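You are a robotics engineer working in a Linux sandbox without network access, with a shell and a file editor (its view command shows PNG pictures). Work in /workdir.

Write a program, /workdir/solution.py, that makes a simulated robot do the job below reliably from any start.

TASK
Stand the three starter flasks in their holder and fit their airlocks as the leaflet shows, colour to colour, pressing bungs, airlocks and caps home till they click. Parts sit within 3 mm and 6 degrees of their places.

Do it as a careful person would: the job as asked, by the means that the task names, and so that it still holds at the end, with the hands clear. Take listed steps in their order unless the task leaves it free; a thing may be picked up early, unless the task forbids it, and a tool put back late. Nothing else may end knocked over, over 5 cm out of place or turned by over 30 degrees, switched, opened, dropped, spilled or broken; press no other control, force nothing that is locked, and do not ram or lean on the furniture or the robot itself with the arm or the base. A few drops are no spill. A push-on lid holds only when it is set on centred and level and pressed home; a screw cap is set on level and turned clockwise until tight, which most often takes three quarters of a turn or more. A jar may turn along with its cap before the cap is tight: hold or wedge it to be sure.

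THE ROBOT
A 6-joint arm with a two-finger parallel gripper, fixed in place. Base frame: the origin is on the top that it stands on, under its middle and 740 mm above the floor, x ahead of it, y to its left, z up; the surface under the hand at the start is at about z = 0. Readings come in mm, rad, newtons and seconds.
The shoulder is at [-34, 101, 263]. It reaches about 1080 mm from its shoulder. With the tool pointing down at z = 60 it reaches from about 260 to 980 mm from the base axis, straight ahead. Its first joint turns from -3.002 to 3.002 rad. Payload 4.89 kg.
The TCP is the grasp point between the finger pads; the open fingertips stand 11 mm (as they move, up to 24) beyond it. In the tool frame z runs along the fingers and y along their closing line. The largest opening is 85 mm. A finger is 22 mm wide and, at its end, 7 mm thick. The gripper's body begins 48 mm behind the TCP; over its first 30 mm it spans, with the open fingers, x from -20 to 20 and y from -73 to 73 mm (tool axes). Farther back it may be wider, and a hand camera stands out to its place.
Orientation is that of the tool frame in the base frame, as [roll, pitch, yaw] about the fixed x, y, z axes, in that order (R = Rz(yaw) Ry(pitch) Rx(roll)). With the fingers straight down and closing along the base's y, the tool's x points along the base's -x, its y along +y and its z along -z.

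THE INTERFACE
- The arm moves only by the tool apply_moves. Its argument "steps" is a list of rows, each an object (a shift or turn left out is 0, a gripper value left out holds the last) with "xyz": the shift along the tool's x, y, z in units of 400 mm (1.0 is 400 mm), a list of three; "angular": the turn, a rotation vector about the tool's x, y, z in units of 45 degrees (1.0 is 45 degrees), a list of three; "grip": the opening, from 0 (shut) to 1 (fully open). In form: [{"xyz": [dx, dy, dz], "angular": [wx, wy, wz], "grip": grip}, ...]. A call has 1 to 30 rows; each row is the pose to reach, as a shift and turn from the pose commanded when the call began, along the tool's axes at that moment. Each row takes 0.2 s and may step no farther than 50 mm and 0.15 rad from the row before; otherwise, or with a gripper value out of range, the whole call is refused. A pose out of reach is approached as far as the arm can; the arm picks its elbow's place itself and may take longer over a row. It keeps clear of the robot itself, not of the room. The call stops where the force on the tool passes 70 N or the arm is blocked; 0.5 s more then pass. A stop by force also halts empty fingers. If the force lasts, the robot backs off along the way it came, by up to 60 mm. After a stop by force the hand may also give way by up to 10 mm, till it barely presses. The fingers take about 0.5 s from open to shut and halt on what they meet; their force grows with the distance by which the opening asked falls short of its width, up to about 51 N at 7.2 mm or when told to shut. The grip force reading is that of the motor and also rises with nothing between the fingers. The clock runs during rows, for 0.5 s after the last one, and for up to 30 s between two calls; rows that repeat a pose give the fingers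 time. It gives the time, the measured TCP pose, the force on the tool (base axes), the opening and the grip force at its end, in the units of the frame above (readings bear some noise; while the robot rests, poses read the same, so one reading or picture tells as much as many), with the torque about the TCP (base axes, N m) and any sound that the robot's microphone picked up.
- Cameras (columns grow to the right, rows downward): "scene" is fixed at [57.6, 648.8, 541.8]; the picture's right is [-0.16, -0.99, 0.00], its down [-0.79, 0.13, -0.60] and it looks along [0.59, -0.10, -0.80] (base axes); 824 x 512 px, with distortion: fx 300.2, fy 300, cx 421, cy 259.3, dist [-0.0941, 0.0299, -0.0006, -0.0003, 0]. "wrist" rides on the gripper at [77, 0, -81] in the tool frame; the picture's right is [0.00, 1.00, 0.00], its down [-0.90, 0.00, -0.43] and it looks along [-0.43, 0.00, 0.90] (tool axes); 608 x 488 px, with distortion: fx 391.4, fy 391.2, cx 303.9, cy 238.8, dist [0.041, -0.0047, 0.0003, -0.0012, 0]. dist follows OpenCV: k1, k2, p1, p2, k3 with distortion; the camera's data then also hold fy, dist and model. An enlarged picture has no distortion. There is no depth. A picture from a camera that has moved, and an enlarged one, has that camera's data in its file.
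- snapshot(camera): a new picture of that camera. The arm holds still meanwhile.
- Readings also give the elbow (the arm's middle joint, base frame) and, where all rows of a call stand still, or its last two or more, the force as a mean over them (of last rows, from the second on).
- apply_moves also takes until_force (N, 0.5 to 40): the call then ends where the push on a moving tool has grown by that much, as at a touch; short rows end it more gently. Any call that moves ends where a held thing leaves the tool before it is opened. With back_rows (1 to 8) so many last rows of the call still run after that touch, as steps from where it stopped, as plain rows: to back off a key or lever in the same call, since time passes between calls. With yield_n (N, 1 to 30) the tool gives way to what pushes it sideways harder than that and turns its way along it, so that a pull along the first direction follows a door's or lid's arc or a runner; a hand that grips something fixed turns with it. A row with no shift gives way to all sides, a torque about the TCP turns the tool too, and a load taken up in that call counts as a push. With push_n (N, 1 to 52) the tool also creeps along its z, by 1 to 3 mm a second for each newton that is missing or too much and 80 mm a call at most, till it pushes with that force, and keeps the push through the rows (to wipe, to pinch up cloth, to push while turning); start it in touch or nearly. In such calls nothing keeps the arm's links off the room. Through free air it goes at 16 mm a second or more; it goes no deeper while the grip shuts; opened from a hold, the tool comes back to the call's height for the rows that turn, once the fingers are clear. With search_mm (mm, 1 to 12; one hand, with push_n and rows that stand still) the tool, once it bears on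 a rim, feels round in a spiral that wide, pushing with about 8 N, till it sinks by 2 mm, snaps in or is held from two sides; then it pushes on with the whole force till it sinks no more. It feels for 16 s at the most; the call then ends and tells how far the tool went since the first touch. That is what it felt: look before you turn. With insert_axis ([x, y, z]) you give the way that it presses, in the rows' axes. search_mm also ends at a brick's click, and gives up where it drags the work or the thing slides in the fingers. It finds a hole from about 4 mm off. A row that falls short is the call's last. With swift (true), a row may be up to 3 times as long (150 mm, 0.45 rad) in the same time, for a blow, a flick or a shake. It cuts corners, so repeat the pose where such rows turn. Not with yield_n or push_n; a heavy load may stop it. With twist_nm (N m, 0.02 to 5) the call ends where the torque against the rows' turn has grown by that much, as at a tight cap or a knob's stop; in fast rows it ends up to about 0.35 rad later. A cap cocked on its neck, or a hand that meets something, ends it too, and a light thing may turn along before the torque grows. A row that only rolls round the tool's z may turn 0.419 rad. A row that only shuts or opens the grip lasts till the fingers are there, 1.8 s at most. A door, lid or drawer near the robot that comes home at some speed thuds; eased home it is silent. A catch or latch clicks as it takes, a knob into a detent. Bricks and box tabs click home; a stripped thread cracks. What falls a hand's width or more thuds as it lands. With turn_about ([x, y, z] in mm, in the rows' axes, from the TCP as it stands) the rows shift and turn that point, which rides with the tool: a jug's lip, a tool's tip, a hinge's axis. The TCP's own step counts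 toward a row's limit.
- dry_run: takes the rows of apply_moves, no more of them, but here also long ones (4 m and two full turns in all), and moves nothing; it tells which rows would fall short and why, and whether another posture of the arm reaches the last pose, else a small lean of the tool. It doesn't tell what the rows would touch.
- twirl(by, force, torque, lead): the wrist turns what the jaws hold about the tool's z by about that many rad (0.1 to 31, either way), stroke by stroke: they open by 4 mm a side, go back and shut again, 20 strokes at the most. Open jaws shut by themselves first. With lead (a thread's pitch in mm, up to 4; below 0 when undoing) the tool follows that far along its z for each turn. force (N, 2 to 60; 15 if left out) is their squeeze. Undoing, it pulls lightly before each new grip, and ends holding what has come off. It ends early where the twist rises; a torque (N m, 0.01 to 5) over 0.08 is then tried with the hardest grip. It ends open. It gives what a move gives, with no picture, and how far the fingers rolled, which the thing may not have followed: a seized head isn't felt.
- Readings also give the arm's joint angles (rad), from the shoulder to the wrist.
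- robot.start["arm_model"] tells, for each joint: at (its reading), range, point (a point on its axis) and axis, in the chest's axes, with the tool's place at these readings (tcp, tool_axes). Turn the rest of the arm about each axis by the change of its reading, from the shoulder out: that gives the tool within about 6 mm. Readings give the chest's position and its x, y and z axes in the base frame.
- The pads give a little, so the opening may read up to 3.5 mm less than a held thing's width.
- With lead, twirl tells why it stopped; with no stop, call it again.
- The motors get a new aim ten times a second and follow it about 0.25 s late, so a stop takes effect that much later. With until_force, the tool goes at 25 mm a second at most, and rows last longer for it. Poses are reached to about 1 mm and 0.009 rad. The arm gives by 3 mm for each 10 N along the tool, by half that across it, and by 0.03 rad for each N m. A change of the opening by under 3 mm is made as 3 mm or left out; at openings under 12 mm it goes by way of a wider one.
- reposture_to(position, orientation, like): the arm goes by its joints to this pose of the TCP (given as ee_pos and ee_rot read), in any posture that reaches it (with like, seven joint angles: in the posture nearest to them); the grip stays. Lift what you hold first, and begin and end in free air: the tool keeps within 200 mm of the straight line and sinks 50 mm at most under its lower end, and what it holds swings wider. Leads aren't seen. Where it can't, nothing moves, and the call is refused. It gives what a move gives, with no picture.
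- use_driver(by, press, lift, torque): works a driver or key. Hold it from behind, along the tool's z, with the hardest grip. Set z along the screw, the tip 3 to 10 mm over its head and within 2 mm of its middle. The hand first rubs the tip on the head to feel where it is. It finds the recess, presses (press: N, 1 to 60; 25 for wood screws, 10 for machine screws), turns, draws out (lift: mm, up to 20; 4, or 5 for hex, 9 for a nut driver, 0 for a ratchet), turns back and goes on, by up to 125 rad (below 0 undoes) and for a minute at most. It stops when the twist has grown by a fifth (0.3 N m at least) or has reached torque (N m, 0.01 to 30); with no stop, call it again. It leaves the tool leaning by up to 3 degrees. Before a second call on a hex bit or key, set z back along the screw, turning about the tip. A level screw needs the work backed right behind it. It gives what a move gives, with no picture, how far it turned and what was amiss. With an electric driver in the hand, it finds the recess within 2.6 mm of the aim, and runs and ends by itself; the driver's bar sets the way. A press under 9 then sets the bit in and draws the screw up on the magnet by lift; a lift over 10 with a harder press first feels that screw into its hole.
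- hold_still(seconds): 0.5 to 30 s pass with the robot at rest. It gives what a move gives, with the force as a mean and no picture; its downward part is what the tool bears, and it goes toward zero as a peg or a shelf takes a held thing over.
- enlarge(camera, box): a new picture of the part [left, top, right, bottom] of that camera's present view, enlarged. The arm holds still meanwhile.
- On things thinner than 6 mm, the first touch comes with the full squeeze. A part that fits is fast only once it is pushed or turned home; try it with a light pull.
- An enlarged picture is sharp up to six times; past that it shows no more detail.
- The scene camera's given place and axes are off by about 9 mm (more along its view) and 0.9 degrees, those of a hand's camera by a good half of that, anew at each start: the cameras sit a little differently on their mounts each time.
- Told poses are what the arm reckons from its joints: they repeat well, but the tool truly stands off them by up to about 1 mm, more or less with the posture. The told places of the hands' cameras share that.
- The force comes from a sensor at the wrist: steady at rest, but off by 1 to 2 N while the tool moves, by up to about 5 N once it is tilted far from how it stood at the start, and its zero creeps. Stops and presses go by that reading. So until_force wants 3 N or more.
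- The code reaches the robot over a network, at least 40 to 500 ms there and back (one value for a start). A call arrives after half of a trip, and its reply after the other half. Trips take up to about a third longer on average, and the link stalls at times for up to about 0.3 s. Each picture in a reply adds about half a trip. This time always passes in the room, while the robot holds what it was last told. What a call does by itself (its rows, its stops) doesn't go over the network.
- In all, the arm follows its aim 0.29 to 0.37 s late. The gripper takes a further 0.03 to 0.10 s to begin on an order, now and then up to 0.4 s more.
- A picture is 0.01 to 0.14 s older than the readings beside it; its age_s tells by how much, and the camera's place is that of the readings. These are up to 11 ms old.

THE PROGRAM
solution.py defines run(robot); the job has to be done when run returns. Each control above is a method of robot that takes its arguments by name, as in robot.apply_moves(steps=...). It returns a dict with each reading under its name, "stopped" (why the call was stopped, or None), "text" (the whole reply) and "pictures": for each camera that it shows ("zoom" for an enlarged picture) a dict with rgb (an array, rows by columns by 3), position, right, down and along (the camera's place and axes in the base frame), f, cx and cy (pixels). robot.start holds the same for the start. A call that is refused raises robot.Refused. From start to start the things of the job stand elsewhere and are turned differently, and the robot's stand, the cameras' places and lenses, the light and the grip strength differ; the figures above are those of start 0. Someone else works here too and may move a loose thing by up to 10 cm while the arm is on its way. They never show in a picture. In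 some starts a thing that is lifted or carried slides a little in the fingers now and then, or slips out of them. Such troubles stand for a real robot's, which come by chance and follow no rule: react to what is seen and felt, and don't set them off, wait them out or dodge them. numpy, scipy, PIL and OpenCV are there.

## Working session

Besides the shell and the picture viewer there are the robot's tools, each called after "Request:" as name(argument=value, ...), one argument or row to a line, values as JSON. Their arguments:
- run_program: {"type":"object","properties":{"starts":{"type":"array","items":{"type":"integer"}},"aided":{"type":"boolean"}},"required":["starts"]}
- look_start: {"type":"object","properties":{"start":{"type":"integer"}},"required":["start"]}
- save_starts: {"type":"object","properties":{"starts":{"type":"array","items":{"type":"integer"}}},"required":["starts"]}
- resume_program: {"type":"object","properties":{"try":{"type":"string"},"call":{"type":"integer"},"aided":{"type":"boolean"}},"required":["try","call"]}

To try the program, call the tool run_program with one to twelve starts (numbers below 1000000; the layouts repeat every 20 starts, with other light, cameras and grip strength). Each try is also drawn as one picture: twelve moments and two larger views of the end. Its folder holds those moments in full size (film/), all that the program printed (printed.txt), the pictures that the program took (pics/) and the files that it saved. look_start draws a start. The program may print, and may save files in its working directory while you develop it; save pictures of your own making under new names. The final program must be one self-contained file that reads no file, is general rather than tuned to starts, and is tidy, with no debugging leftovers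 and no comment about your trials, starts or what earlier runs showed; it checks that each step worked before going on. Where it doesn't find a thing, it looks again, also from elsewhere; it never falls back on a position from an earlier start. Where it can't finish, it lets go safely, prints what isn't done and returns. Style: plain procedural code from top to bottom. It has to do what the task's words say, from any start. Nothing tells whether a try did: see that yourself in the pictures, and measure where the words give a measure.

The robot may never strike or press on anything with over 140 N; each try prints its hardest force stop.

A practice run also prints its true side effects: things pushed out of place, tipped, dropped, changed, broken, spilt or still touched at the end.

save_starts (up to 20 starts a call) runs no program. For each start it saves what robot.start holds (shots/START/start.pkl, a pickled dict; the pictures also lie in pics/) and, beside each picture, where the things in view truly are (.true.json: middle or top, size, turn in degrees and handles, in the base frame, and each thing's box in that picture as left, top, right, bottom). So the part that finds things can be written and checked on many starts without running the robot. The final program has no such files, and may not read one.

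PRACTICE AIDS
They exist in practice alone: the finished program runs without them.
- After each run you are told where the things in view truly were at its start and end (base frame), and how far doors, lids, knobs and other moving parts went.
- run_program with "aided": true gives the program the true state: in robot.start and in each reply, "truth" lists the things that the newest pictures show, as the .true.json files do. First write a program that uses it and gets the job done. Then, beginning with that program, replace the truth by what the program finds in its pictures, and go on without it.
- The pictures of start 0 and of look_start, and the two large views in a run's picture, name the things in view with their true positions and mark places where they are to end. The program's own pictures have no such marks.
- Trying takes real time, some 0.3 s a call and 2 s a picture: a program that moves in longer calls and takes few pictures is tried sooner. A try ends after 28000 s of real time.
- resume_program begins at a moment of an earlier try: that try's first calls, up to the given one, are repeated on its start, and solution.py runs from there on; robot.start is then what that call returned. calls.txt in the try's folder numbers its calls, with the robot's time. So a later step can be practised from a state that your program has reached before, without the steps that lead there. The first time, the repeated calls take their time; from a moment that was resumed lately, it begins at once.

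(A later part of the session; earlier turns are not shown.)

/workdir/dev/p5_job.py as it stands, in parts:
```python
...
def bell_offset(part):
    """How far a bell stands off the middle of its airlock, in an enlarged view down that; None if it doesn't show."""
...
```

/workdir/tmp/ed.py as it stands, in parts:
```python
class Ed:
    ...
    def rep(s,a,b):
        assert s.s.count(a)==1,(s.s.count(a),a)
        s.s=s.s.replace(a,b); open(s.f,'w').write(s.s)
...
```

```bash
cd /workdir && grep -H "WALK" runs/10[2-6]_*/full.txt | cut -c1-160 | tail -70; ls runs | tail -5
```

```text
runs/102_start1086/full.txt:  WALK yellow from [-2.4 -0. ] moved [1.1 0.1] finger y at 166 F [-2.1  1.9  5. ]
runs/102_start1086/full.txt:  WALK yellow from [ 1.3 -0.6] moved [2.  0.5] finger y at 14 F [ 0.2 -0.2  2.8]
runs/102_start1086/full.txt:  WALK yellow from [-3.2 -0. ] moved [-0.4 -0.1] finger y at 166 F [-0.5  0.5  2.7]
runs/102_start1086/full.txt:  WALK yellow from [-3.6  0. ] moved [1.8 1. ] finger y at 166 F [-0.7  0.4  2.7]
runs/102_start1086/full.txt:  WALK yellow from [0.7 2.2] moved [ 2.3 -0.6] finger y at 14 F [-1.2  1.1  4.7]
runs/102_start1086/full.txt:  WALK yellow from [-3.6 -0. ] moved [ 2.7 -0.3] finger y at 166 F [-1.   0.1  2.8]
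runs/102_start1086/full.txt:  WALK yellow from [0.8 0.1] moved [ 1.9 -1.6] finger y at 14 F [-1.1  1.3  2.9]
runs/102_start1086/full.txt:  WALK yellow from [-3. -0.] moved [ 2.3 -0. ] finger y at 166 F [-1.2  0.6  3.9]
runs/102_start1092/full.txt:  WALK yellow from [-3.8  0. ] moved [ 0.4 -0.4] finger y at 166 F [ 1.3 -1.5  3. ]
runs/102_start1092/full.txt:  WALK yellow from [-3.4  0. ] moved [2.  1.7] finger y at 166 F [0.4 0.1 3. ]
runs/102_start1092/full.txt:  WALK yellow from [-0.8  2.1] moved [ 0.6 -0. ] finger y at 166 F [ 0.4 -0.8  5.6]
runs/102_start1092/full.txt:  WALK yellow from [ 2. -0.] moved [ 1.8 -0. ] finger y at 166 F [0.8 0.8 2.4]
runs/102_start1092/full.txt:  WALK yellow from [-3.7 -0. ] moved [ 2.3 -0.1] finger y at 14 F [-0.2  0.7  3.4]
runs/102_start1092/full.txt:  WALK yellow from [-0.7 -1.2] moved [ 2.6 -0.3] finger y at 14 F [0.4 1.2 3.4]
runs/102_start1092/full.txt:  WALK yellow from [2.4 0. ] moved [1.5 0.5] finger y at 14 F [0.3 1.  3.4]
runs/102_start1092/full.txt:  WALK yellow from [-4. -0.] moved [1.  1.2] finger y at 166 F [ 1.7 -0.7  4.7]
runs/102_start1092/full.txt:  WALK yellow from [-3.2  0. ] moved [ 2.5 -0.4] finger y at 166 F [0.1 0.5 4.1]
runs/102_start1092/full.txt:  WALK yellow from [-0.2  0.8] moved [ 2.  -1.4] finger y at 14 F [ 0.7 -0.2  3.2]
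runs/102_start1092/full.txt:  WALK yellow from [ 1.8 -0. ] moved [0.1 0.4] finger y at 14 F [0.5 0.9 5.7]
runs/102_start1092/full.txt:  WALK yellow from [2. 0.] moved [ 0.1 -0.2] finger y at 14 F [1.1 1.4 4. ]
runs/102_start1092/full.txt:  WALK yellow from [ 2.1 -0. ] moved [ 1.1 -0.1] finger y at 14 F [0.5 0.  0.8]
runs/102_start1092/full.txt:  WALK yellow from [-3.3  0. ] moved [2.3 0.2] finger y at 166 F [1.8 0.1 3.7]
runs/102_start1092/full.txt:  WALK yellow from [-0.  1.] moved [0.8 0.9] finger y at 14 F [ 1.7 -1.1  4.5]
runs/102_start1092/full.txt:  WALK yellow from [2.1 0. ] moved [1.  0.6] finger y at 14 F [0.6 0.2 4.4]
runs/102_start1092/full.txt:  WALK yellow from [-3.2  0. ] moved [ 2.3 -0.6] finger y at 166 F [ 1.4 -0.9  2.9]
runs/102_start1092/full.txt:  WALK yellow from [-0.1  0.9] moved [0.8 1. ] finger y at 14 F [ 1.6 -1.3  3.1]
runs/102_start1092/full.txt:  WALK yellow from [2. 0.] moved [ 1.5 -0.4] finger y at 14 F [2.2 0.3 3. ]
runs/102_start1092/full.txt:  WALK yellow from [-3.4 -0. ] moved [ 2.8 -0.3] finger y at 166 F [1.2 0.2 3.1]
runs/102_start1092/full.txt:  WALK yellow from [0.7 0.1] moved [ 1.7 -0.7] finger y at 14 F [0.2 0.8 3.2]
runs/102_start1092/full.txt:  WALK yellow from [ 2.4 -0. ] moved [0.5 0.4] finger y at 14 F [ 2.  -1.1  5.6]
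runs/102_start1092/full.txt:  WALK yellow from [ 3. -0.] moved [ 0.1 -0.1] finger y at 14 F [0.7 0.7 4.3]
runs/102_start1092/full.txt:  WALK yellow from [-3.4  0. ] moved [ 2.  -0.7] finger y at 166 F [2.  0.4 2.6]
runs/102_start1092/full.txt:  WALK yellow from [-1.4  0.8] moved [ 2.2 -0.1] finger y at 166 F [ 1.2 -0.6  2.9]
runs/102_start1092/full.txt:  WALK yellow from [0.8 0.6] moved [ 1.6 -0.2] finger y at 166 F [1.5 0.3 3.4]
runs/102_start1092/full.txt:  WALK yellow from [2.4 0. ] moved [1.3 0.4] finger y at 166 F [ 2.5 -0.6  2.6]
runs/102_start1092/full.txt:  WALK yellow from [-3.9  0. ] moved [ 2.7 -0.1] finger y at 14 F [1.4 0.2 4.1]
runs/102_start1093/full.txt:  WALK yellow from [ 0.7 -1.3] moved [0.6 0.8] finger y at 166 F [1.5 0.9 4.3]
runs/102_start1093/full.txt:  WALK yellow from [ 1.4 -0. ] moved [0.8 0.3] finger y at 166 F [1.4 0.3 3.6]
runs/102_start1093/full.txt:  WALK yellow from [2.2 0. ] moved [1.  0.3] finger y at 166 F [1.4 0.8 2.9]
runs/102_start1093/full.txt:  WALK yellow from [-3.3  0. ] moved [2.3 1.3] finger y at 14 F [0.5 1.1 3.9]
runs/102_start1093/full.txt:  WALK yellow from [-1.5  0.4] moved [2.8 0.4] finger y at 14 F [0.1 0.1 3.4]
runs/102_start1093/full.txt:  WALK yellow from [ 1.5 -0. ] moved [2.2 0.1] finger y at 14 F [0.7 0.6 3.9]
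runs/102_start1093/full.txt:  WALK yellow from [-3.7  0. ] moved [ 1.5 -0. ] finger y at 166 F [0.2 0.7 3.6]
runs/102_start1093/full.txt:  WALK yellow from [1.8 0.9] moved [ 1.9 -0.8] finger y at 14 F [0.3 0.9 3.1]
runs/102_start1093/full.txt:  WALK yellow from [-3.4  0. ] moved [-0.1  0.1] finger y at 166 F [1.5 1.2 3.1]
runs/102_start1093/full.txt:  WALK yellow from [-3.5 -0. ] moved [ 1.9 -1.2] finger y at 166 F [0.7 1.4 3.7]
runs/102_start1093/full.txt:  WALK yellow from [-1.3 -1.6] moved [2.4 1.1] finger y at 166 F [0.5 0.9 2.8]
runs/102_start1093/full.txt:  WALK yellow from [1.2 0. ] moved [ 2.4 -0.2] finger y at 166 F [0.3 0.9 3.3]
runs/102_start1093/full.txt:  WALK yellow from [-3.6 -0. ] moved [2.6 0.9] finger y at 14 F [0.2 1.  3. ]
runs/102_start1093/full.txt:  WALK yellow from [ 1.5 -0.5] moved [2.3 0.7] finger y at 166 F [-0.2  1.5  4.1]
runs/102_start1093/full.txt:  WALK yellow from [-3.6  0. ] moved [-0.2 -0.1] finger y at 0 F [-0.2  1.5  4.1]
runs/102_start1093/full.txt:  WALK yellow from [-3.8  0. ] moved [2.8 0.5] finger y at 14 F [-0.2  1.5  3.2]
runs/102_start1093/full.txt:  WALK yellow from [0.5 0.9] moved [2.3 0.9] finger y at 166 F [0.6 1.5 2.7]
runs/102_start1093/full.txt:  WALK yellow from [-3.4 -0. ] moved [2.  0.7] finger y at 14 F [0.9 2.  6.4]
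runs/102_start1093/full.txt:  WALK yellow from [0.1 1.4] moved [2.5 0.9] finger y at 14 F [-0.4  1.1  3.4]
runs/102_start1093/full.txt:  WALK yellow from [-3.3 -0. ] moved [2.4 0.8] finger y at 166 F [-0.5  0.8  2.9]
runs/103_start1099/full.txt:  WALK yellow from [-3.6 -0. ] moved [1.4 2.2] finger y at 14 F [-0.9  0.7  2.6]
runs/103_start1099/full.txt:  WALK yellow from [-3.  0.] moved [ 2.8 -1. ] finger y at 166 F [-0.7  1.   3.9]
runs/105_start1115/full.txt:  WALK yellow from [-3.8 -0. ] moved [0.3 0.8] finger y at 166 F [0.4 1.1 3.9]
runs/105_start1115/full.txt:  WALK yellow from [-3.6 -0. ] moved [ 1.  -0.7] finger y at 166 F [-1.3  1.3  5.1]
runs/105_start1115/full.txt:  WALK yellow from [-2.7  0. ] moved [2.9 0.4] finger y at 166 F [-0.2 -1.   3.5]
runs/105_start1120/full.txt:  WALK yellow from [-2.7  0. ] moved [ 2.4 -0.3] finger y at 166 F [-0.6 -0.3  3.3]
runs/106_start1123/full.txt:  WALK yellow from [-3.7  0. ] moved [1.1 0.3] finger y at 166 F [-1.9 -0.1  2.3]
runs/106_start1123/full.txt:  WALK yellow from [-2.6  0. ] moved [2.5 0.7] finger y at 166 F [-1.7 -1.5  2. ]
runs/106_start1125/full.txt:  WALK yellow from [-2.6  0. ] moved [2.5 0.4] finger y at 14 F [0.4 1.3 2.5]
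runs/106_start1131/full.txt:  WALK blue from [-3.8 -0. ] moved [ 2.4 -0.3] finger y at 14 F [-0.2 -0.2  3.7]
runs/106_start1131/full.txt:  WALK yellow from [-3.3  0. ] moved [ 0.5 -0.4] finger y at 166 F [-1.4  1.3  2.9]
runs/106_start1131/full.txt:  WALK yellow from [-2.8 -0. ] moved [1.2 1.6] finger y at 14 F [-0.9  0.8  2.1]
runs/106_start1131/full.txt:  WALK yellow from [-2.3  0. ] moved [0.4 0.1] finger y at 14 F [0.  1.3 3.2]
runs/106_start1135/full.txt:  WALK yellow from [-3.6  0. ] moved [ 1.9 -0.8] finger y at 166 F [-2.3  1.1  4.6]
106_start1127
106_start1128
106_start1130
106_start1131
106_start1135
```

```bash
cd /workdir && python - <<'E'
import sys
sys.path.insert(0,'/workdir/tmp')
from ed import Ed
e=Ed('p5_job')
e.rep('''    for _ in range(6):
        offset = bell_offset(part)
        if offset is None or np.linalg.norm(offset) < 2.2:
''','''    for attempt in range(6):
        offset = bell_offset(part)
        if offset is None or np.linalg.norm(offset) < 1.7 + 0.15 * attempt:
''')
E
cat tmp/ed.py; grep -n "1.7 + 0.15" dev/p5_job.py; ./build.sh 0
```

```text
class Ed:
    def __init__(s,f): s.f='/workdir/dev/'+f+'.py'; s.s=open(s.f).read()
    def rep(s,a,b):
        assert s.s.count(a)==1,(s.s.count(a),a)
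        s.s=s.s.replace(a,b); open(s.f,'w').write(s.s)
    def between(s,a,b,new):
        i=s.s.index(a); j=s.s.index(b,i) if b else len(s.s)
        s.s=s.s[:i]+new+s.s[j:]; open(s.f,'w').write(s.s)
388:        if offset is None or np.linalg.norm(offset) < 1.7 + 0.15 * attempt:
```

View /workdir/start0/pics/000_scene.png

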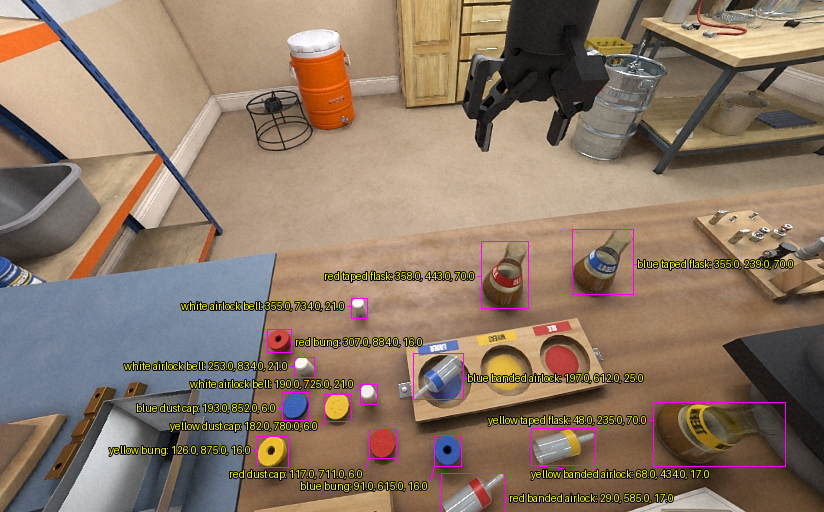

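Request:
run_program(
  starts=[1136,1137,1138,1139,1140,1141,1143,1144,1145,1146,1147,1148],
  aided=true,
)

```text
start 1136: the program ran to its end; ended at 492 s after 315 calls; force stops 0; side effects: none; picture: runs/107_start1136/film.png
truly, at the start (base frame, mm): red taped flask middle [373.0, 252.0, 70.0], turned -106.0 degrees; white airlock bell middle [109.0, 917.0, 21.0], turned 95.0 degrees; yellow taped flask middle [49.0, 553.0, 70.0], turned 83.0 degrees; white airlock bell middle [16.0, 691.0, 21.0], turned -10.0 degrees; blue taped flask middle [52.0, 396.0, 70.0], turned -71.0 degrees; white airlock bell middle [262.0, 860.0, 21.0], turned -73.0 degrees; red bung middle [71.0, 651.0, 16.0], turned 25.0 degrees; red banded airlock middle [114.0, 837.0, 17.0], turned -87.0 degrees; red dust cap middle [310.0, 620.0, 6.0], turned 147.0 degrees; yellow bung middle [132.0, 778.0, 16.0], turned -10.0 degrees; yellow banded airlock middle [70.0, 717.0, 17.0], turned 92.0 degrees; yellow dust cap middle [297.0, 743.0, 6.0], turned -147.0 degrees; blue bung middle [410.0, 943.0, 16.0], turned -180.0 degrees; blue banded airlock middle [237.0, 807.0, 17.0], turned 125.0 degrees; blue dust cap middle [103.0, 873.0, 6.0], turned -86.0 degrees; airlock leaflet middle [-144.0, 507.0, 133.0], turned 92.0 degrees
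truly, at the end (base frame, mm): red taped flask middle [193.0, 433.0, 76.0], turned -64.0 degrees; white airlock bell middle [186.0, 550.0, 187.0], turned 88.0 degrees; yellow taped flask middle [191.0, 544.0, 78.0], turned 59.0 degrees; white airlock bell middle [192.0, 433.0, 185.0], turned -40.0 degrees; blue taped flask middle [192.0, 648.0, 76.0], turned -82.0 degrees; white airlock bell middle [191.0, 649.0, 185.0], turned -68.0 degrees; red bung middle [193.0, 433.0, 142.0], turned 1.0 degrees; red banded airlock middle [193.0, 433.0, 177.0], turned 56.0 degrees; red dust cap middle [193.0, 433.0, 221.0], turned 178.0 degrees; yellow bung middle [188.0, 548.0, 144.0], turned -17.0 degrees; yellow banded airlock middle [187.0, 550.0, 179.0], turned 3.0 degrees; yellow dust cap middle [185.0, 552.0, 223.0], turned -161.0 degrees; blue bung middle [192.0, 648.0, 142.0], turned -48.0 degrees; blue banded airlock middle [192.0, 648.0, 177.0], turned 170.0 degrees; blue dust cap middle [192.0, 648.0, 221.0], turned -145.0 degrees; airlock leaflet middle [-144.0, 507.0, 133.0], turned 92.0 degrees
END red tilt 0 [6.0, 146.0] centre in holder [ 0.5 -1.  76. ] est [ 0.9  0.4 76.2]
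END yellow tilt 4 [4.0, 152.0] centre in holder [ 3.5  1.3 78. ] est [ 3.4  2.  78.6]
END blue tilt 0 [6.0, 146.0] centre in holder [-0.5  0.5 76. ] est [-0.1  1.5 75.5]
cpu 77
All three flasks stand in the holder with their airlocks fitted.
The yellow flask leans by 4.5 degrees in its pocket; its middle is 4.8 mm off its place.

start 1137: the program ran to its end; ended at 537 s after 332 calls; force stops 0; side effects: none; picture: runs/107_start1137/film.png
truly, at the start (base frame, mm): red taped flask middle [-6.0, 394.0, 70.0], turned 9.0 degrees; white airlock bell middle [337.0, 773.0, 21.0], turned -2.0 degrees; yellow taped flask middle [129.0, 314.0, 70.0], turned 72.0 degrees; white airlock bell middle [174.0, 932.0, 21.0], turned -174.0 degrees; blue taped flask middle [-34.0, 225.0, 70.0], turned 94.0 degrees; white airlock bell middle [229.0, 754.0, 21.0], turned 131.0 degrees; red bung middle [169.0, 875.0, 16.0], turned 176.0 degrees; red banded airlock middle [58.0, 655.0, 17.0], turned 155.0 degrees; red dust cap middle [-22.0, 587.0, 6.0], turned -170.0 degrees; yellow bung middle [121.0, 803.0, 16.0], turned -29.0 degrees; yellow banded airlock middle [-41.0, 717.0, 17.0], turned 71.0 degrees; yellow dust cap middle [385.0, 655.0, 6.0], turned 56.0 degrees; blue bung middle [232.0, 452.0, 16.0], turned -45.0 degrees; blue banded airlock middle [-11.0, 496.0, 17.0], turned -22.0 degrees; blue dust cap middle [-200.0, 897.0, 6.0], turned 19.0 degrees
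truly, at the end (base frame, mm): red taped flask middle [142.0, 432.0, 76.0], turned 18.0 degrees; white airlock bell middle [143.0, 431.0, 185.0], turned 1.0 degrees; yellow taped flask middle [141.0, 543.0, 79.0], turned 148.0 degrees; white airlock bell middle [143.0, 648.0, 185.0], turned -116.0 degrees; blue taped flask middle [143.0, 648.0, 76.0], turned 12.0 degrees; white airlock bell middle [135.0, 549.0, 187.0], turned 128.0 degrees; red bung middle [142.0, 432.0, 142.0], turned 155.0 degrees; red banded airlock middle [142.0, 432.0, 177.0], turned 48.0 degrees; red dust cap middle [142.0, 432.0, 221.0], turned 153.0 degrees; yellow bung middle [137.0, 547.0, 144.0], turned -31.0 degrees; yellow banded airlock middle [135.0, 549.0, 179.0], turned 7.0 degrees; yellow dust cap middle [133.0, 552.0, 223.0], turned 79.0 degrees; blue bung middle [143.0, 648.0, 142.0], turned -60.0 degrees; blue banded airlock middle [143.0, 648.0, 177.0], turned -6.0 degrees; blue dust cap middle [143.0, 648.0, 221.0], turned 86.0 degrees; airlock leaflet middle [-191.0, 540.0, 133.0], turned 90.0 degrees
red flask: the fingers did not take it
END red tilt 0 [6.0, 146.0] centre in holder [ 0.6  0.1 76. ] est [-0.5 -0.2 75.7]
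END yellow tilt 5 [5.0, 152.0] centre in holder [ 3.6  1.2 79. ] est [ 3.2  1.1 78.5]
END blue tilt 0 [6.0, 146.0] centre in holder [ 0.6 -0.7 76. ] est [-0.2 -0.6 75.8]
cpu 95
All three flasks stand in the holder with their airlocks fitted.
The yellow flask leans by 4.6 degrees in its pocket; its middle is 4.2 mm off its place.

start 1138: the program ran to its end; ended at 514 s after 325 calls; force stops 0; side effects: none; picture: runs/107_start1138/film.png
truly, at the start (base frame, mm): red taped flask middle [298.0, 501.0, 70.0], turned -26.0 degrees; white airlock bell middle [148.0, 751.0, 21.0], turned -94.0 degrees; yellow taped flask middle [-9.0, 361.0, 70.0], turned 6.0 degrees; white airlock bell middle [184.0, 855.0, 21.0], turned -180.0 degrees; blue taped flask middle [134.0, 172.0, 70.0], turned 64.0 degrees; white airlock bell middle [-24.0, 537.0, 21.0], turned -44.0 degrees; red bung middle [46.0, 877.0, 16.0], turned -12.0 degrees; red banded airlock middle [-164.0, 730.0, 17.0], turned 119.0 degrees; red dust cap middle [273.0, 667.0, 6.0], turned 1.0 degrees; yellow bung middle [200.0, 796.0, 16.0], turned -7.0 degrees; yellow banded airlock middle [-35.0, 832.0, 55.0], turned 95.0 degrees; yellow dust cap middle [-11.0, 606.0, 6.0], turned -39.0 degrees; blue bung middle [19.0, 474.0, 16.0], turned 95.0 degrees; blue banded airlock middle [363.0, 725.0, 17.0], turned 17.0 degrees; blue dust cap middle [276.0, 823.0, 6.0], turned -136.0 degrees; airlock stand middle [-7.0, 744.0, 18.0], turned 85.0 degrees
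truly, at the end (base frame, mm): red taped flask middle [143.0, 382.0, 76.0], turned -21.0 degrees; white airlock bell middle [142.0, 598.0, 185.0], turned -98.0 degrees; yellow taped flask middle [142.0, 494.0, 78.0], turned -9.0 degrees; white airlock bell middle [139.0, 502.0, 187.0], turned 168.0 degrees; blue taped flask middle [143.0, 598.0, 76.0], turned -12.0 degrees; white airlock bell middle [144.0, 382.0, 185.0], turned -40.0 degrees; red bung middle [143.0, 382.0, 142.0], turned -42.0 degrees; red banded airlock middle [143.0, 382.0, 177.0], turned 162.0 degrees; red dust cap middle [143.0, 382.0, 221.0], turned -21.0 degrees; yellow bung middle [140.0, 499.0, 144.0], turned -4.0 degrees; yellow banded airlock middle [138.0, 501.0, 179.0], turned 81.0 degrees; yellow dust cap middle [137.0, 504.0, 223.0], turned -46.0 degrees; blue bung middle [143.0, 598.0, 142.0], turned 89.0 degrees; blue banded airlock middle [143.0, 598.0, 177.0], turned 30.0 degrees; blue dust cap middle [143.0, 598.0, 221.0], turned -135.0 degrees
END red tilt 0 [6.0, 146.0] centre in holder [ 0.2 -0.3 76. ] est [-0.1  0.1 76.1]
END yellow tilt 4 [4.0, 153.0] centre in holder [ 4.2  0.6 78. ] est [ 4.2  0.9 78.9]
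END blue tilt 0 [6.0, 146.0] centre in holder [ 0.2 -0.5 76. ] est [-0.1  0.2 76.2]
cpu 69
All three flasks stand in the holder with their airlocks fitted.
The yellow flask leans by 4.4 degrees in its pocket; its middle is 5.2 mm off its place.

start 1139: the program ran to its end; ended at 576 s after 340 calls; force stops 0; side effects: none; picture: runs/107_start1139/film.png
truly, at the start (base frame, mm): red taped flask middle [184.0, 307.0, 70.0], turned -8.0 degrees; white airlock bell middle [147.0, 768.0, 21.0], turned -46.0 degrees; yellow taped flask middle [361.0, 371.0, 70.0], turned -40.0 degrees; white airlock bell middle [16.0, 680.0, 21.0], turned -5.0 degrees; blue taped flask middle [56.0, 206.0, 70.0], turned 127.0 degrees; white airlock bell middle [243.0, 776.0, 21.0], turned 59.0 degrees; red bung middle [434.0, 830.0, 16.0], turned 86.0 degrees; red banded airlock middle [263.0, 933.0, 17.0], turned -27.0 degrees; red dust cap middle [381.0, 551.0, 6.0], turned 50.0 degrees; yellow bung middle [328.0, 829.0, 16.0], turned -52.0 degrees; yellow banded airlock middle [107.0, 470.0, 23.0], turned 167.0 degrees; yellow dust cap middle [411.0, 710.0, 6.0], turned 67.0 degrees; blue bung middle [122.0, 925.0, 16.0], turned 131.0 degrees; blue banded airlock middle [204.0, 668.0, 25.0], turned 5.0 degrees; blue dust cap middle [-154.0, 739.0, 6.0], turned -42.0 degrees
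truly, at the end (base frame, mm): red taped flask middle [194.0, 433.0, 76.0], turned 11.0 degrees; white airlock bell middle [187.0, 552.0, 187.0], turned -78.0 degrees; yellow taped flask middle [192.0, 544.0, 78.0], turned -9.0 degrees; white airlock bell middle [193.0, 649.0, 185.0], turned -13.0 degrees; blue taped flask middle [193.0, 649.0, 76.0], turned 30.0 degrees; white airlock bell middle [194.0, 432.0, 185.0], turned 47.0 degrees; red bung middle [194.0, 433.0, 142.0], turned 16.0 degrees; red banded airlock middle [194.0, 433.0, 177.0], turned -48.0 degrees; red dust cap middle [194.0, 433.0, 221.0], turned 57.0 degrees; yellow bung middle [189.0, 548.0, 144.0], turned -52.0 degrees; yellow banded airlock middle [187.0, 550.0, 179.0], turned 30.0 degrees; yellow dust cap middle [186.0, 553.0, 223.0], turned 75.0 degrees; blue bung middle [193.0, 649.0, 142.0], turned 65.0 degrees; blue banded airlock middle [193.0, 649.0, 177.0], turned -142.0 degrees; blue dust cap middle [193.0, 649.0, 221.0], turned -34.0 degrees
END red tilt 0 [6.0, 146.0] centre in holder [ 0.3 -0.5 76. ] est [ 0.8 -0.  76.1]
END yellow tilt 4 [4.0, 153.0] centre in holder [ 3.3  1.6 78. ] est [ 3.8  2.  78.7]
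END blue tilt 0 [6.0, 146.0] centre in holder [ 0.3  0.6 76. ] est [ 1.2  0.2 76. ]
cpu 88
All three flasks stand in the holder with their airlocks fitted.
The yellow flask leans by 4.4 degrees in its pocket; its middle is 5.0 mm off its place.

start 1140: the program ran to its end; ended at 572 s after 336 calls; force stops 0; side effects: none; picture: runs/107_start1140/film.png
truly, at the start (base frame, mm): red taped flask middle [358.0, 443.0, 70.0], turned -66.0 degrees; white airlock bell middle [355.0, 734.0, 21.0], turned -94.0 degrees; yellow taped flask middle [48.0, 234.0, 70.0], turned -85.0 degrees; white airlock bell middle [190.0, 725.0, 21.0], turned 113.0 degrees; blue taped flask middle [355.0, 239.0, 70.0], turned -109.0 degrees; white airlock bell middle [253.0, 834.0, 21.0], turned 175.0 degrees; red bung middle [307.0, 884.0, 16.0], turned -151.0 degrees; red banded airlock middle [29.0, 585.0, 17.0], turned -156.0 degrees; red dust cap middle [117.0, 710.0, 6.0], turned 88.0 degrees; yellow bung middle [126.0, 875.0, 16.0], turned -176.0 degrees; yellow banded airlock middle [68.0, 433.0, 17.0], turned -171.0 degrees; yellow dust cap middle [182.0, 780.0, 6.0], turned -75.0 degrees; blue bung middle [91.0, 615.0, 16.0], turned -131.0 degrees; blue banded airlock middle [197.0, 611.0, 25.0], turned -57.0 degrees; blue dust cap middle [193.0, 851.0, 6.0], turned 75.0 degrees
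truly, at the end (base frame, mm): red taped flask middle [192.0, 383.0, 76.0], turned -61.0 degrees; white airlock bell middle [193.0, 597.0, 185.0], turned -67.0 degrees; yellow taped flask middle [191.0, 493.0, 78.0], turned -31.0 degrees; white airlock bell middle [185.0, 500.0, 187.0], turned 109.0 degrees; blue taped flask middle [192.0, 598.0, 76.0], turned -57.0 degrees; white airlock bell middle [192.0, 382.0, 185.0], turned 158.0 degrees; red bung middle [192.0, 383.0, 142.0], turned -61.0 degrees; red banded airlock middle [192.0, 383.0, 177.0], turned 29.0 degrees; red dust cap middle [192.0, 383.0, 221.0], turned 64.0 degrees; yellow bung middle [188.0, 497.0, 144.0], turned 166.0 degrees; yellow banded airlock middle [186.0, 499.0, 179.0], turned -146.0 degrees; yellow dust cap middle [184.0, 502.0, 223.0], turned -97.0 degrees; blue bung middle [192.0, 598.0, 142.0], turned -141.0 degrees; blue banded airlock middle [192.0, 598.0, 177.0], turned -38.0 degrees; blue dust cap middle [192.0, 598.0, 221.0], turned 68.0 degrees
END red tilt 0 [6.0, 146.0] centre in holder [ 0.6  0.5 76. ] est [ 0.6  0.2 76.2]
END yellow tilt 4 [5.0, 152.0] centre in holder [ 2.6  1.6 78. ] est [ 3.6  1.3 78.3]
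END blue tilt 0 [6.0, 146.0] centre in holder [-0.4  0.7 76. ] est [ 0.6  1.2 75.8]
cpu 84
All three flasks stand in the holder with their airlocks fitted.
The yellow flask leans by 4.5 degrees in its pocket; its middle is 4.4 mm off its place.

start 1141: the program ran to its end; ended at 536 s after 324 calls; force stops 0; side effects: none; picture: runs/107_start1141/film.png
truly, at the start (base frame, mm): red taped flask middle [1093.0, -148.0, 70.0], turned -129.0 degrees; white airlock bell middle [798.0, -151.0, 21.0], turned -102.0 degrees; yellow taped flask middle [945.0, -374.0, 70.0], turned -95.0 degrees; white airlock bell middle [573.0, -144.0, 21.0], turned -166.0 degrees; blue taped flask middle [771.0, -21.0, 70.0], turned 78.0 degrees; white airlock bell middle [709.0, -391.0, 21.0], turned 94.0 degrees; red bung middle [398.0, -164.0, 16.0], turned -30.0 degrees; red banded airlock middle [497.0, -213.0, 17.0], turned 162.0 degrees; red dust cap middle [397.0, -265.0, 6.0], turned 17.0 degrees; yellow bung middle [648.0, -366.0, 16.0], turned -7.0 degrees; yellow banded airlock middle [805.0, -349.0, 22.0], turned -48.0 degrees; yellow dust cap middle [654.0, -120.0, 6.0], turned 107.0 degrees; blue bung middle [547.0, -526.0, 16.0], turned -122.0 degrees; blue banded airlock middle [521.0, -318.0, 17.0], turned 95.0 degrees; blue dust cap middle [407.0, -347.0, 6.0], turned 23.0 degrees
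truly, at the end (base frame, mm): red taped flask middle [869.0, -255.0, 76.0], turned -86.0 degrees; white airlock bell middle [653.0, -257.0, 185.0], turned -138.0 degrees; yellow taped flask middle [756.0, -259.0, 78.0], turned 171.0 degrees; white airlock bell middle [750.0, -264.0, 187.0], turned -173.0 degrees; blue taped flask middle [652.0, -258.0, 76.0], turned 54.0 degrees; white airlock bell middle [869.0, -255.0, 185.0], turned 118.0 degrees; red bung middle [869.0, -255.0, 142.0], turned -15.0 degrees; red banded airlock middle [869.0, -255.0, 177.0], turned 104.0 degrees; red dust cap middle [869.0, -255.0, 221.0], turned 46.0 degrees; yellow bung middle [753.0, -262.0, 144.0], turned 6.0 degrees; yellow banded airlock middle [751.0, -264.0, 179.0], turned 90.0 degrees; yellow dust cap middle [748.0, -266.0, 223.0], turned 100.0 degrees; blue bung middle [652.0, -258.0, 142.0], turned -100.0 degrees; blue banded airlock middle [652.0, -258.0, 177.0], turned 129.0 degrees; blue dust cap middle [652.0, -258.0, 221.0], turned 45.0 degrees
END red tilt 0 [6.0, 146.0] centre in holder [-1.  -1.3 76. ] est [-1.  -1.5 75.8]
END yellow tilt 4 [4.0, 153.0] centre in holder [ 4.   2.8 78. ] est [ 3.7  1.8 78.3]
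END blue tilt 0 [6.0, 146.0] centre in holder [-0.   1.9 76. ] est [-0.3  1.1 75.8]
cpu 86
All three flasks stand in the holder with their airlocks fitted.
The yellow flask leans by 4.3 degrees in its pocket; its middle is 4.7 mm off its place.

start 1143: the program ran to its end; ended at 641 s after 396 calls; force stops 0; side effects: none; picture: runs/107_start1143/film.png
truly, at the start (base frame, mm): red taped flask middle [320.0, 476.0, 70.0], turned -90.0 degrees; white airlock bell middle [321.0, 753.0, 21.0], turned 43.0 degrees; yellow taped flask middle [40.0, 406.0, 70.0], turned 128.0 degrees; white airlock bell middle [93.0, 698.0, 21.0], turned 109.0 degrees; blue taped flask middle [73.0, 221.0, 70.0], turned -52.0 degrees; white airlock bell middle [340.0, 708.0, 21.0], turned -31.0 degrees; red bung middle [132.0, 807.0, 16.0], turned -111.0 degrees; red dust cap middle [81.0, 532.0, 6.0], turned 19.0 degrees; yellow bung middle [235.0, 811.0, 16.0], turned 20.0 degrees; yellow banded airlock middle [-14.0, 570.0, 17.0], turned 172.0 degrees; yellow dust cap middle [366.0, 625.0, 6.0], turned 26.0 degrees; blue bung middle [147.0, 721.0, 16.0], turned -104.0 degrees; blue banded airlock middle [191.0, 610.0, 25.0], turned -94.0 degrees; blue dust cap middle [108.0, 879.0, 6.0], turned 166.0 degrees
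truly, at the end (base frame, mm): red taped flask middle [191.0, 383.0, 76.0], turned -87.0 degrees; white airlock bell middle [181.0, 500.0, 187.0], turned 51.0 degrees; yellow taped flask middle [189.0, 494.0, 78.0], turned 104.0 degrees; white airlock bell middle [192.0, 383.0, 185.0], turned 111.0 degrees; blue taped flask middle [190.0, 598.0, 76.0], turned -147.0 degrees; white airlock bell middle [190.0, 599.0, 185.0], turned -33.0 degrees; red bung middle [191.0, 383.0, 142.0], turned -134.0 degrees; red banded airlock middle [191.0, 383.0, 177.0], turned 37.0 degrees; red dust cap middle [191.0, 383.0, 221.0], turned -12.0 degrees; yellow bung middle [185.0, 497.0, 144.0], turned 9.0 degrees; yellow banded airlock middle [183.0, 499.0, 179.0], turned -40.0 degrees; yellow dust cap middle [181.0, 501.0, 223.0], turned 33.0 degrees; blue bung middle [190.0, 598.0, 142.0], turned -112.0 degrees; blue banded airlock middle [190.0, 598.0, 177.0], turned 37.0 degrees; blue dust cap middle [190.0, 598.0, 221.0], turned 152.0 degrees
END red tilt 0 [6.0, 146.0] centre in holder [ 0.4  0.1 76. ] est [ 0.5  0.7 75.5]
END yellow tilt 4 [4.0, 153.0] centre in holder [ 3.4  1.5 78. ] est [ 2.9  2.1 77.4]
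END blue tilt 0 [6.0, 146.0] centre in holder [-0.6 -0.  76. ] est [ 0.3  0.1 75.5]
cpu 91
All three flasks stand in the holder with their airlocks fitted.
The yellow flask leans by 4.6 degrees in its pocket; its middle is 3.8 mm off its place.

start 1144: the program ran to its end; ended at 612 s after 368 calls; force stops 0; side effects: none; picture: runs/107_start1144/film.png
truly, at the start (base frame, mm): red taped flask middle [1006.0, -309.0, 70.0], turned -111.0 degrees; white airlock bell middle [372.0, -313.0, 21.0], turned -36.0 degrees; yellow taped flask middle [838.0, -378.0, 70.0], turned -21.0 degrees; white airlock bell middle [405.0, -500.0, 21.0], turned 10.0 degrees; blue taped flask middle [1009.0, -155.0, 70.0], turned -78.0 degrees; white airlock bell middle [573.0, -280.0, 21.0], turned -109.0 degrees; red bung middle [526.0, -82.0, 16.0], turned 104.0 degrees; red banded airlock middle [471.0, -206.0, 17.0], turned 95.0 degrees; red dust cap middle [479.0, -286.0, 6.0], turned 59.0 degrees; yellow bung middle [733.0, -380.0, 16.0], turned -132.0 degrees; yellow banded airlock middle [659.0, -248.0, 25.0], turned -127.0 degrees; yellow dust cap middle [635.0, -88.0, 6.0], turned 29.0 degrees; blue bung middle [724.0, -70.0, 16.0], turned -85.0 degrees; blue banded airlock middle [448.0, -367.0, 17.0], turned -107.0 degrees; blue dust cap middle [391.0, -573.0, 6.0], turned 86.0 degrees; airlock stand middle [455.0, -422.0, 18.0], turned -180.0 degrees
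truly, at the end (base frame, mm): red taped flask middle [868.0, -256.0, 76.0], turned -168.0 degrees; white airlock bell middle [651.0, -258.0, 185.0], turned -13.0 degrees; yellow taped flask middle [757.0, -259.0, 79.0], turned -7.0 degrees; white airlock bell middle [868.0, -256.0, 185.0], turned 57.0 degrees; blue taped flask middle [651.0, -257.0, 76.0], turned 167.0 degrees; white airlock bell middle [752.0, -266.0, 187.0], turned -132.0 degrees; red bung middle [868.0, -256.0, 142.0], turned 102.0 degrees; red banded airlock middle [868.0, -256.0, 177.0], turned 115.0 degrees; red dust cap middle [868.0, -256.0, 221.0], turned 82.0 degrees; yellow bung middle [753.0, -263.0, 144.0], turned -122.0 degrees; yellow banded airlock middle [751.0, -265.0, 179.0], turned 117.0 degrees; yellow dust cap middle [749.0, -268.0, 223.0], turned 22.0 degrees; blue bung middle [651.0, -257.0, 142.0], turned -100.0 degrees; blue banded airlock middle [651.0, -257.0, 177.0], turned 173.0 degrees; blue dust cap middle [651.0, -257.0, 221.0], turned 115.0 degrees
END red tilt 0 [6.0, 146.0] centre in holder [-1.1 -1.8 76. ] est [ 0.2  0.1 76. ]
END yellow tilt 5 [4.0, 153.0] centre in holder [ 1.9  1.3 79. ] est [ 3.3  2.7 78.7]
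END blue tilt 0 [6.0, 146.0] centre in holder [-0.1 -0.5 76. ] est [ 0.8  0.7 76.2]
cpu 88
All three flasks stand in the holder with their airlocks fitted.
The yellow flask leans by 4.5 degrees in its pocket; its middle is 5.0 mm off its place.

start 1145: the program ran to its end; ended at 498 s after 321 calls; force stops 0; side effects: none; picture: runs/107_start1145/film.png
truly, at the start (base frame, mm): red taped flask middle [297.0, 402.0, 70.0], turned -56.0 degrees; white airlock bell middle [-8.0, 566.0, 21.0], turned -46.0 degrees; yellow taped flask middle [118.0, 262.0, 70.0], turned -157.0 degrees; white airlock bell middle [65.0, 748.0, 21.0], turned 70.0 degrees; blue taped flask middle [-8.0, 421.0, 70.0], turned 117.0 degrees; white airlock bell middle [302.0, 834.0, 21.0], turned -63.0 degrees; red bung middle [29.0, 681.0, 16.0], turned -51.0 degrees; red banded airlock middle [-194.0, 830.0, 17.0], turned 83.0 degrees; red dust cap middle [82.0, 860.0, 6.0], turned 173.0 degrees; yellow bung middle [186.0, 769.0, 16.0], turned 157.0 degrees; yellow banded airlock middle [-87.0, 781.0, 17.0], turned -169.0 degrees; yellow dust cap middle [-49.0, 683.0, 6.0], turned 126.0 degrees; blue bung middle [223.0, 917.0, 16.0], turned 133.0 degrees; blue banded airlock middle [123.0, 881.0, 17.0], turned -139.0 degrees; blue dust cap middle [276.0, 711.0, 6.0], turned 80.0 degrees; airlock leaflet middle [-195.0, 521.0, 133.0], turned 90.0 degrees
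truly, at the end (base frame, mm): red taped flask middle [143.0, 433.0, 76.0], turned -42.0 degrees; white airlock bell middle [141.0, 433.0, 185.0], turned -76.0 degrees; yellow taped flask middle [141.0, 544.0, 78.0], turned 126.0 degrees; white airlock bell middle [136.0, 550.0, 187.0], turned 50.0 degrees; blue taped flask middle [142.0, 648.0, 76.0], turned 100.0 degrees; white airlock bell middle [141.0, 649.0, 185.0], turned -61.0 degrees; red bung middle [143.0, 433.0, 142.0], turned -64.0 degrees; red banded airlock middle [143.0, 433.0, 177.0], turned 47.0 degrees; red dust cap middle [143.0, 433.0, 221.0], turned -149.0 degrees; yellow bung middle [138.0, 547.0, 144.0], turned 159.0 degrees; yellow banded airlock middle [136.0, 549.0, 179.0], turned -14.0 degrees; yellow dust cap middle [134.0, 552.0, 223.0], turned 103.0 degrees; blue bung middle [142.0, 648.0, 142.0], turned -160.0 degrees; blue banded airlock middle [142.0, 648.0, 177.0], turned 4.0 degrees; blue dust cap middle [142.0, 648.0, 221.0], turned 86.0 degrees
END red tilt 0 [6.0, 146.0] centre in holder [ 1.4  0.6 76. ] est [ 0.3  1.2 76. ]
END yellow tilt 4 [5.0, 152.0] centre in holder [ 4.4  2.7 78. ] est [ 2.8  2.5 78.4]
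END blue tilt 0 [6.0, 146.0] centre in holder [ 0.4  1.8 76. ] est [-0.3  1.2 75.8]
cpu 72
All three flasks stand in the holder with their airlocks fitted.
The yellow flask leans by 4.4 degrees in its pocket; its middle is 4.4 mm off its place.

start 1146: the program ran to its end; ended at 680 s after 397 calls; force stops 0; side effects: none; picture: runs/107_start1146/film.png
truly, at the start (base frame, mm): red taped flask middle [333.0, 206.0, 70.0], turned 11.0 degrees; white airlock bell middle [-22.0, 423.0, 21.0], turned -48.0 degrees; yellow taped flask middle [24.0, 334.0, 70.0], turned 62.0 degrees; white airlock bell middle [192.0, 873.0, 21.0], turned 149.0 degrees; blue taped flask middle [287.0, 358.0, 70.0], turned -100.0 degrees; white airlock bell middle [35.0, 720.0, 21.0], turned 130.0 degrees; red bung middle [204.0, 798.0, 16.0], turned -149.0 degrees; red banded airlock middle [125.0, 655.0, 26.0], turned -53.0 degrees; red dust cap middle [293.0, 503.0, 6.0], turned -152.0 degrees; yellow bung middle [327.0, 653.0, 16.0], turned 158.0 degrees; yellow banded airlock middle [30.0, 650.0, 17.0], turned 78.0 degrees; yellow dust cap middle [7.0, 558.0, 6.0], turned 113.0 degrees; blue bung middle [90.0, 796.0, 16.0], turned 156.0 degrees; blue banded airlock middle [-49.0, 657.0, 17.0], turned -154.0 degrees; blue dust cap middle [-98.0, 870.0, 6.0], turned 167.0 degrees; airlock leaflet middle [-193.0, 525.0, 133.0], turned 90.0 degrees
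truly, at the end (base frame, mm): red taped flask middle [144.0, 432.0, 76.0], turned 59.0 degrees; white airlock bell middle [144.0, 435.0, 185.0], turned -76.0 degrees; yellow taped flask middle [142.0, 544.0, 78.0], turned 104.0 degrees; white airlock bell middle [143.0, 647.0, 185.0], turned 159.0 degrees; blue taped flask middle [144.0, 648.0, 76.0], turned -80.0 degrees; white airlock bell middle [138.0, 551.0, 187.0], turned 81.0 degrees; red bung middle [144.0, 432.0, 142.0], turned -164.0 degrees; red banded airlock middle [144.0, 432.0, 177.0], turned 9.0 degrees; red dust cap middle [144.0, 432.0, 221.0], turned -143.0 degrees; yellow bung middle [139.0, 548.0, 144.0], turned 172.0 degrees; yellow banded airlock middle [138.0, 551.0, 179.0], turned -133.0 degrees; yellow dust cap middle [136.0, 554.0, 223.0], turned 120.0 degrees; blue bung middle [144.0, 648.0, 142.0], turned 149.0 degrees; blue banded airlock middle [144.0, 648.0, 177.0], turned -17.0 degrees; blue dust cap middle [144.0, 648.0, 221.0], turned 144.0 degrees
yellow cap: it did not go in
yellow cap: it did not go in
END red tilt 0 [6.0, 146.0] centre in holder [-1.3 -0.6 76. ] est [ 1.  -0.  75.7]
END yellow tilt 4 [5.0, 152.0] centre in holder [ 2.7  1.  78. ] est [ 5.2  0.2 78.5]
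END blue tilt 0 [6.0, 146.0] centre in holder [-1.3 -1.4 76. ] est [ 0.9 -0.5 75.6]
cpu 100
All three flasks stand in the holder with their airlocks fitted.
The yellow flask leans by 4.6 degrees in its pocket; its middle is 5.8 mm off its place.

start 1147: the program ran to its end; ended at 599 s after 365 calls; force stops 0; side effects: none; picture: runs/107_start1147/film.png
truly, at the start (base frame, mm): red taped flask middle [281.0, 426.0, 70.0], turned 117.0 degrees; white airlock bell middle [317.0, 689.0, 21.0], turned -64.0 degrees; yellow taped flask middle [107.0, 292.0, 70.0], turned 91.0 degrees; white airlock bell middle [211.0, 817.0, 21.0], turned -80.0 degrees; blue taped flask middle [-5.0, 458.0, 70.0], turned 36.0 degrees; white airlock bell middle [-199.0, 721.0, 21.0], turned 72.0 degrees; red bung middle [230.0, 573.0, 17.0], turned -34.0 degrees; red banded airlock middle [292.0, 773.0, 17.0], turned 173.0 degrees; red dust cap middle [-3.0, 696.0, 6.0], turned 165.0 degrees; yellow bung middle [25.0, 980.0, 16.0], turned -142.0 degrees; yellow banded airlock middle [-118.0, 904.0, 17.0], turned 152.0 degrees; yellow dust cap middle [109.0, 761.0, 6.0], turned -109.0 degrees; blue bung middle [95.0, 886.0, 16.0], turned 71.0 degrees; blue banded airlock middle [18.0, 599.0, 17.0], turned -93.0 degrees; blue dust cap middle [116.0, 964.0, 6.0], turned -55.0 degrees; airlock leaflet middle [-182.0, 436.0, 133.0], turned 90.0 degrees
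truly, at the end (base frame, mm): red taped flask middle [144.0, 431.0, 76.0], turned 130.0 degrees; white airlock bell middle [142.0, 648.0, 185.0], turned -47.0 degrees; yellow taped flask middle [142.0, 544.0, 78.0], turned 171.0 degrees; white airlock bell middle [136.0, 551.0, 187.0], turned -107.0 degrees; blue taped flask middle [142.0, 648.0, 76.0], turned 32.0 degrees; white airlock bell middle [144.0, 431.0, 185.0], turned 44.0 degrees; red bung middle [144.0, 431.0, 142.0], turned -4.0 degrees; red banded airlock middle [144.0, 431.0, 177.0], turned -44.0 degrees; red dust cap middle [144.0, 431.0, 221.0], turned 149.0 degrees; yellow bung middle [139.0, 548.0, 144.0], turned -78.0 degrees; yellow banded airlock middle [137.0, 550.0, 179.0], turned 14.0 degrees; yellow dust cap middle [135.0, 553.0, 223.0], turned -124.0 degrees; blue bung middle [142.0, 648.0, 142.0], turned 65.0 degrees; blue banded airlock middle [142.0, 648.0, 177.0], turned 169.0 degrees; blue dust cap middle [142.0, 648.0, 221.0], turned 20.0 degrees
yellow flask: the arm was stopped on its way (stopped in row 10: the held thing left the tool; the commanded pose is now the measured one)
END red tilt 0 [6.0, 146.0] centre in holder [-0.4 -0.8 76. ] est [-1.6 -1.5 75.5]
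END yellow tilt 4 [4.0, 153.0] centre in holder [ 4.6  1.  78. ] est [ 3.2  0.6 78.1]
END blue tilt 0 [6.0, 146.0] centre in holder [ 0.6  0.8 76. ] est [-0.5 -0.  75.8]
cpu 98
All three flasks stand in the holder with their airlocks fitted.
The yellow flask leans by 4.5 degrees in its pocket; its middle is 3.9 mm off its place.

start 1148: the program ran to its end; ended at 525 s after 332 calls; force stops 0; side effects: none; picture: runs/107_start1148/film.png
truly, at the start (base frame, mm): red taped flask middle [380.0, 250.0, 70.0], turned 128.0 degrees; white airlock bell middle [459.0, 624.0, 21.0], turned -138.0 degrees; yellow taped flask middle [367.0, 503.0, 70.0], turned -70.0 degrees; white airlock bell middle [254.0, 796.0, 21.0], turned -71.0 degrees; blue taped flask middle [162.0, 291.0, 70.0], turned 110.0 degrees; white airlock bell middle [156.0, 526.0, 21.0], turned -86.0 degrees; red bung middle [140.0, 661.0, 16.0], turned 129.0 degrees; red banded airlock middle [-9.0, 883.0, 17.0], turned 166.0 degrees; red dust cap middle [62.0, 650.0, 6.0], turned 88.0 degrees; yellow bung middle [469.0, 899.0, 16.0], turned 46.0 degrees; yellow banded airlock middle [161.0, 779.0, 17.0], turned 161.0 degrees; yellow dust cap middle [413.0, 823.0, 6.0], turned -69.0 degrees; blue bung middle [83.0, 494.0, 16.0], turned -35.0 degrees; blue banded airlock middle [422.0, 728.0, 17.0], turned -93.0 degrees; blue dust cap middle [376.0, 642.0, 6.0], turned 82.0 degrees; long dip tube middle [306.0, -108.0, 128.0], turned 90.0 degrees
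truly, at the end (base frame, mm): red taped flask middle [244.0, 431.0, 76.0], turned 155.0 degrees; white airlock bell middle [243.0, 648.0, 185.0], turned -117.0 degrees; yellow taped flask middle [241.0, 543.0, 78.0], turned -54.0 degrees; white airlock bell middle [236.0, 550.0, 187.0], turned -91.0 degrees; blue taped flask middle [243.0, 648.0, 76.0], turned 32.0 degrees; white airlock bell middle [244.0, 432.0, 185.0], turned -146.0 degrees; red bung middle [244.0, 431.0, 142.0], turned 107.0 degrees; red banded airlock middle [244.0, 431.0, 177.0], turned 37.0 degrees; red dust cap middle [244.0, 431.0, 221.0], turned 57.0 degrees; yellow bung middle [237.0, 547.0, 144.0], turned 119.0 degrees; yellow banded airlock middle [235.0, 549.0, 179.0], turned -20.0 degrees; yellow dust cap middle [233.0, 551.0, 223.0], turned -68.0 degrees; blue bung middle [243.0, 648.0, 142.0], turned -43.0 degrees; blue banded airlock middle [243.0, 648.0, 177.0], turned 6.0 degrees; blue dust cap middle [243.0, 648.0, 221.0], turned 90.0 degrees
END red tilt 0 [6.0, 146.0] centre in holder [ 0.6 -2.3 76. ] est [-0.4 -0.9 75.7]
END yellow tilt 4 [5.0, 152.0] centre in holder [ 4.6  0.5 78. ] est [ 3.3  1.5 78.2]
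END blue tilt 0 [6.0, 146.0] centre in holder [ 1.6 -1.6 76. ] est [ 0.2 -1.2 75.6]
cpu 74
All three flasks stand in the holder with their airlocks fitted.
The yellow flask leans by 4.5 degrees in its pocket; its middle is 4.2 mm off its place.
```

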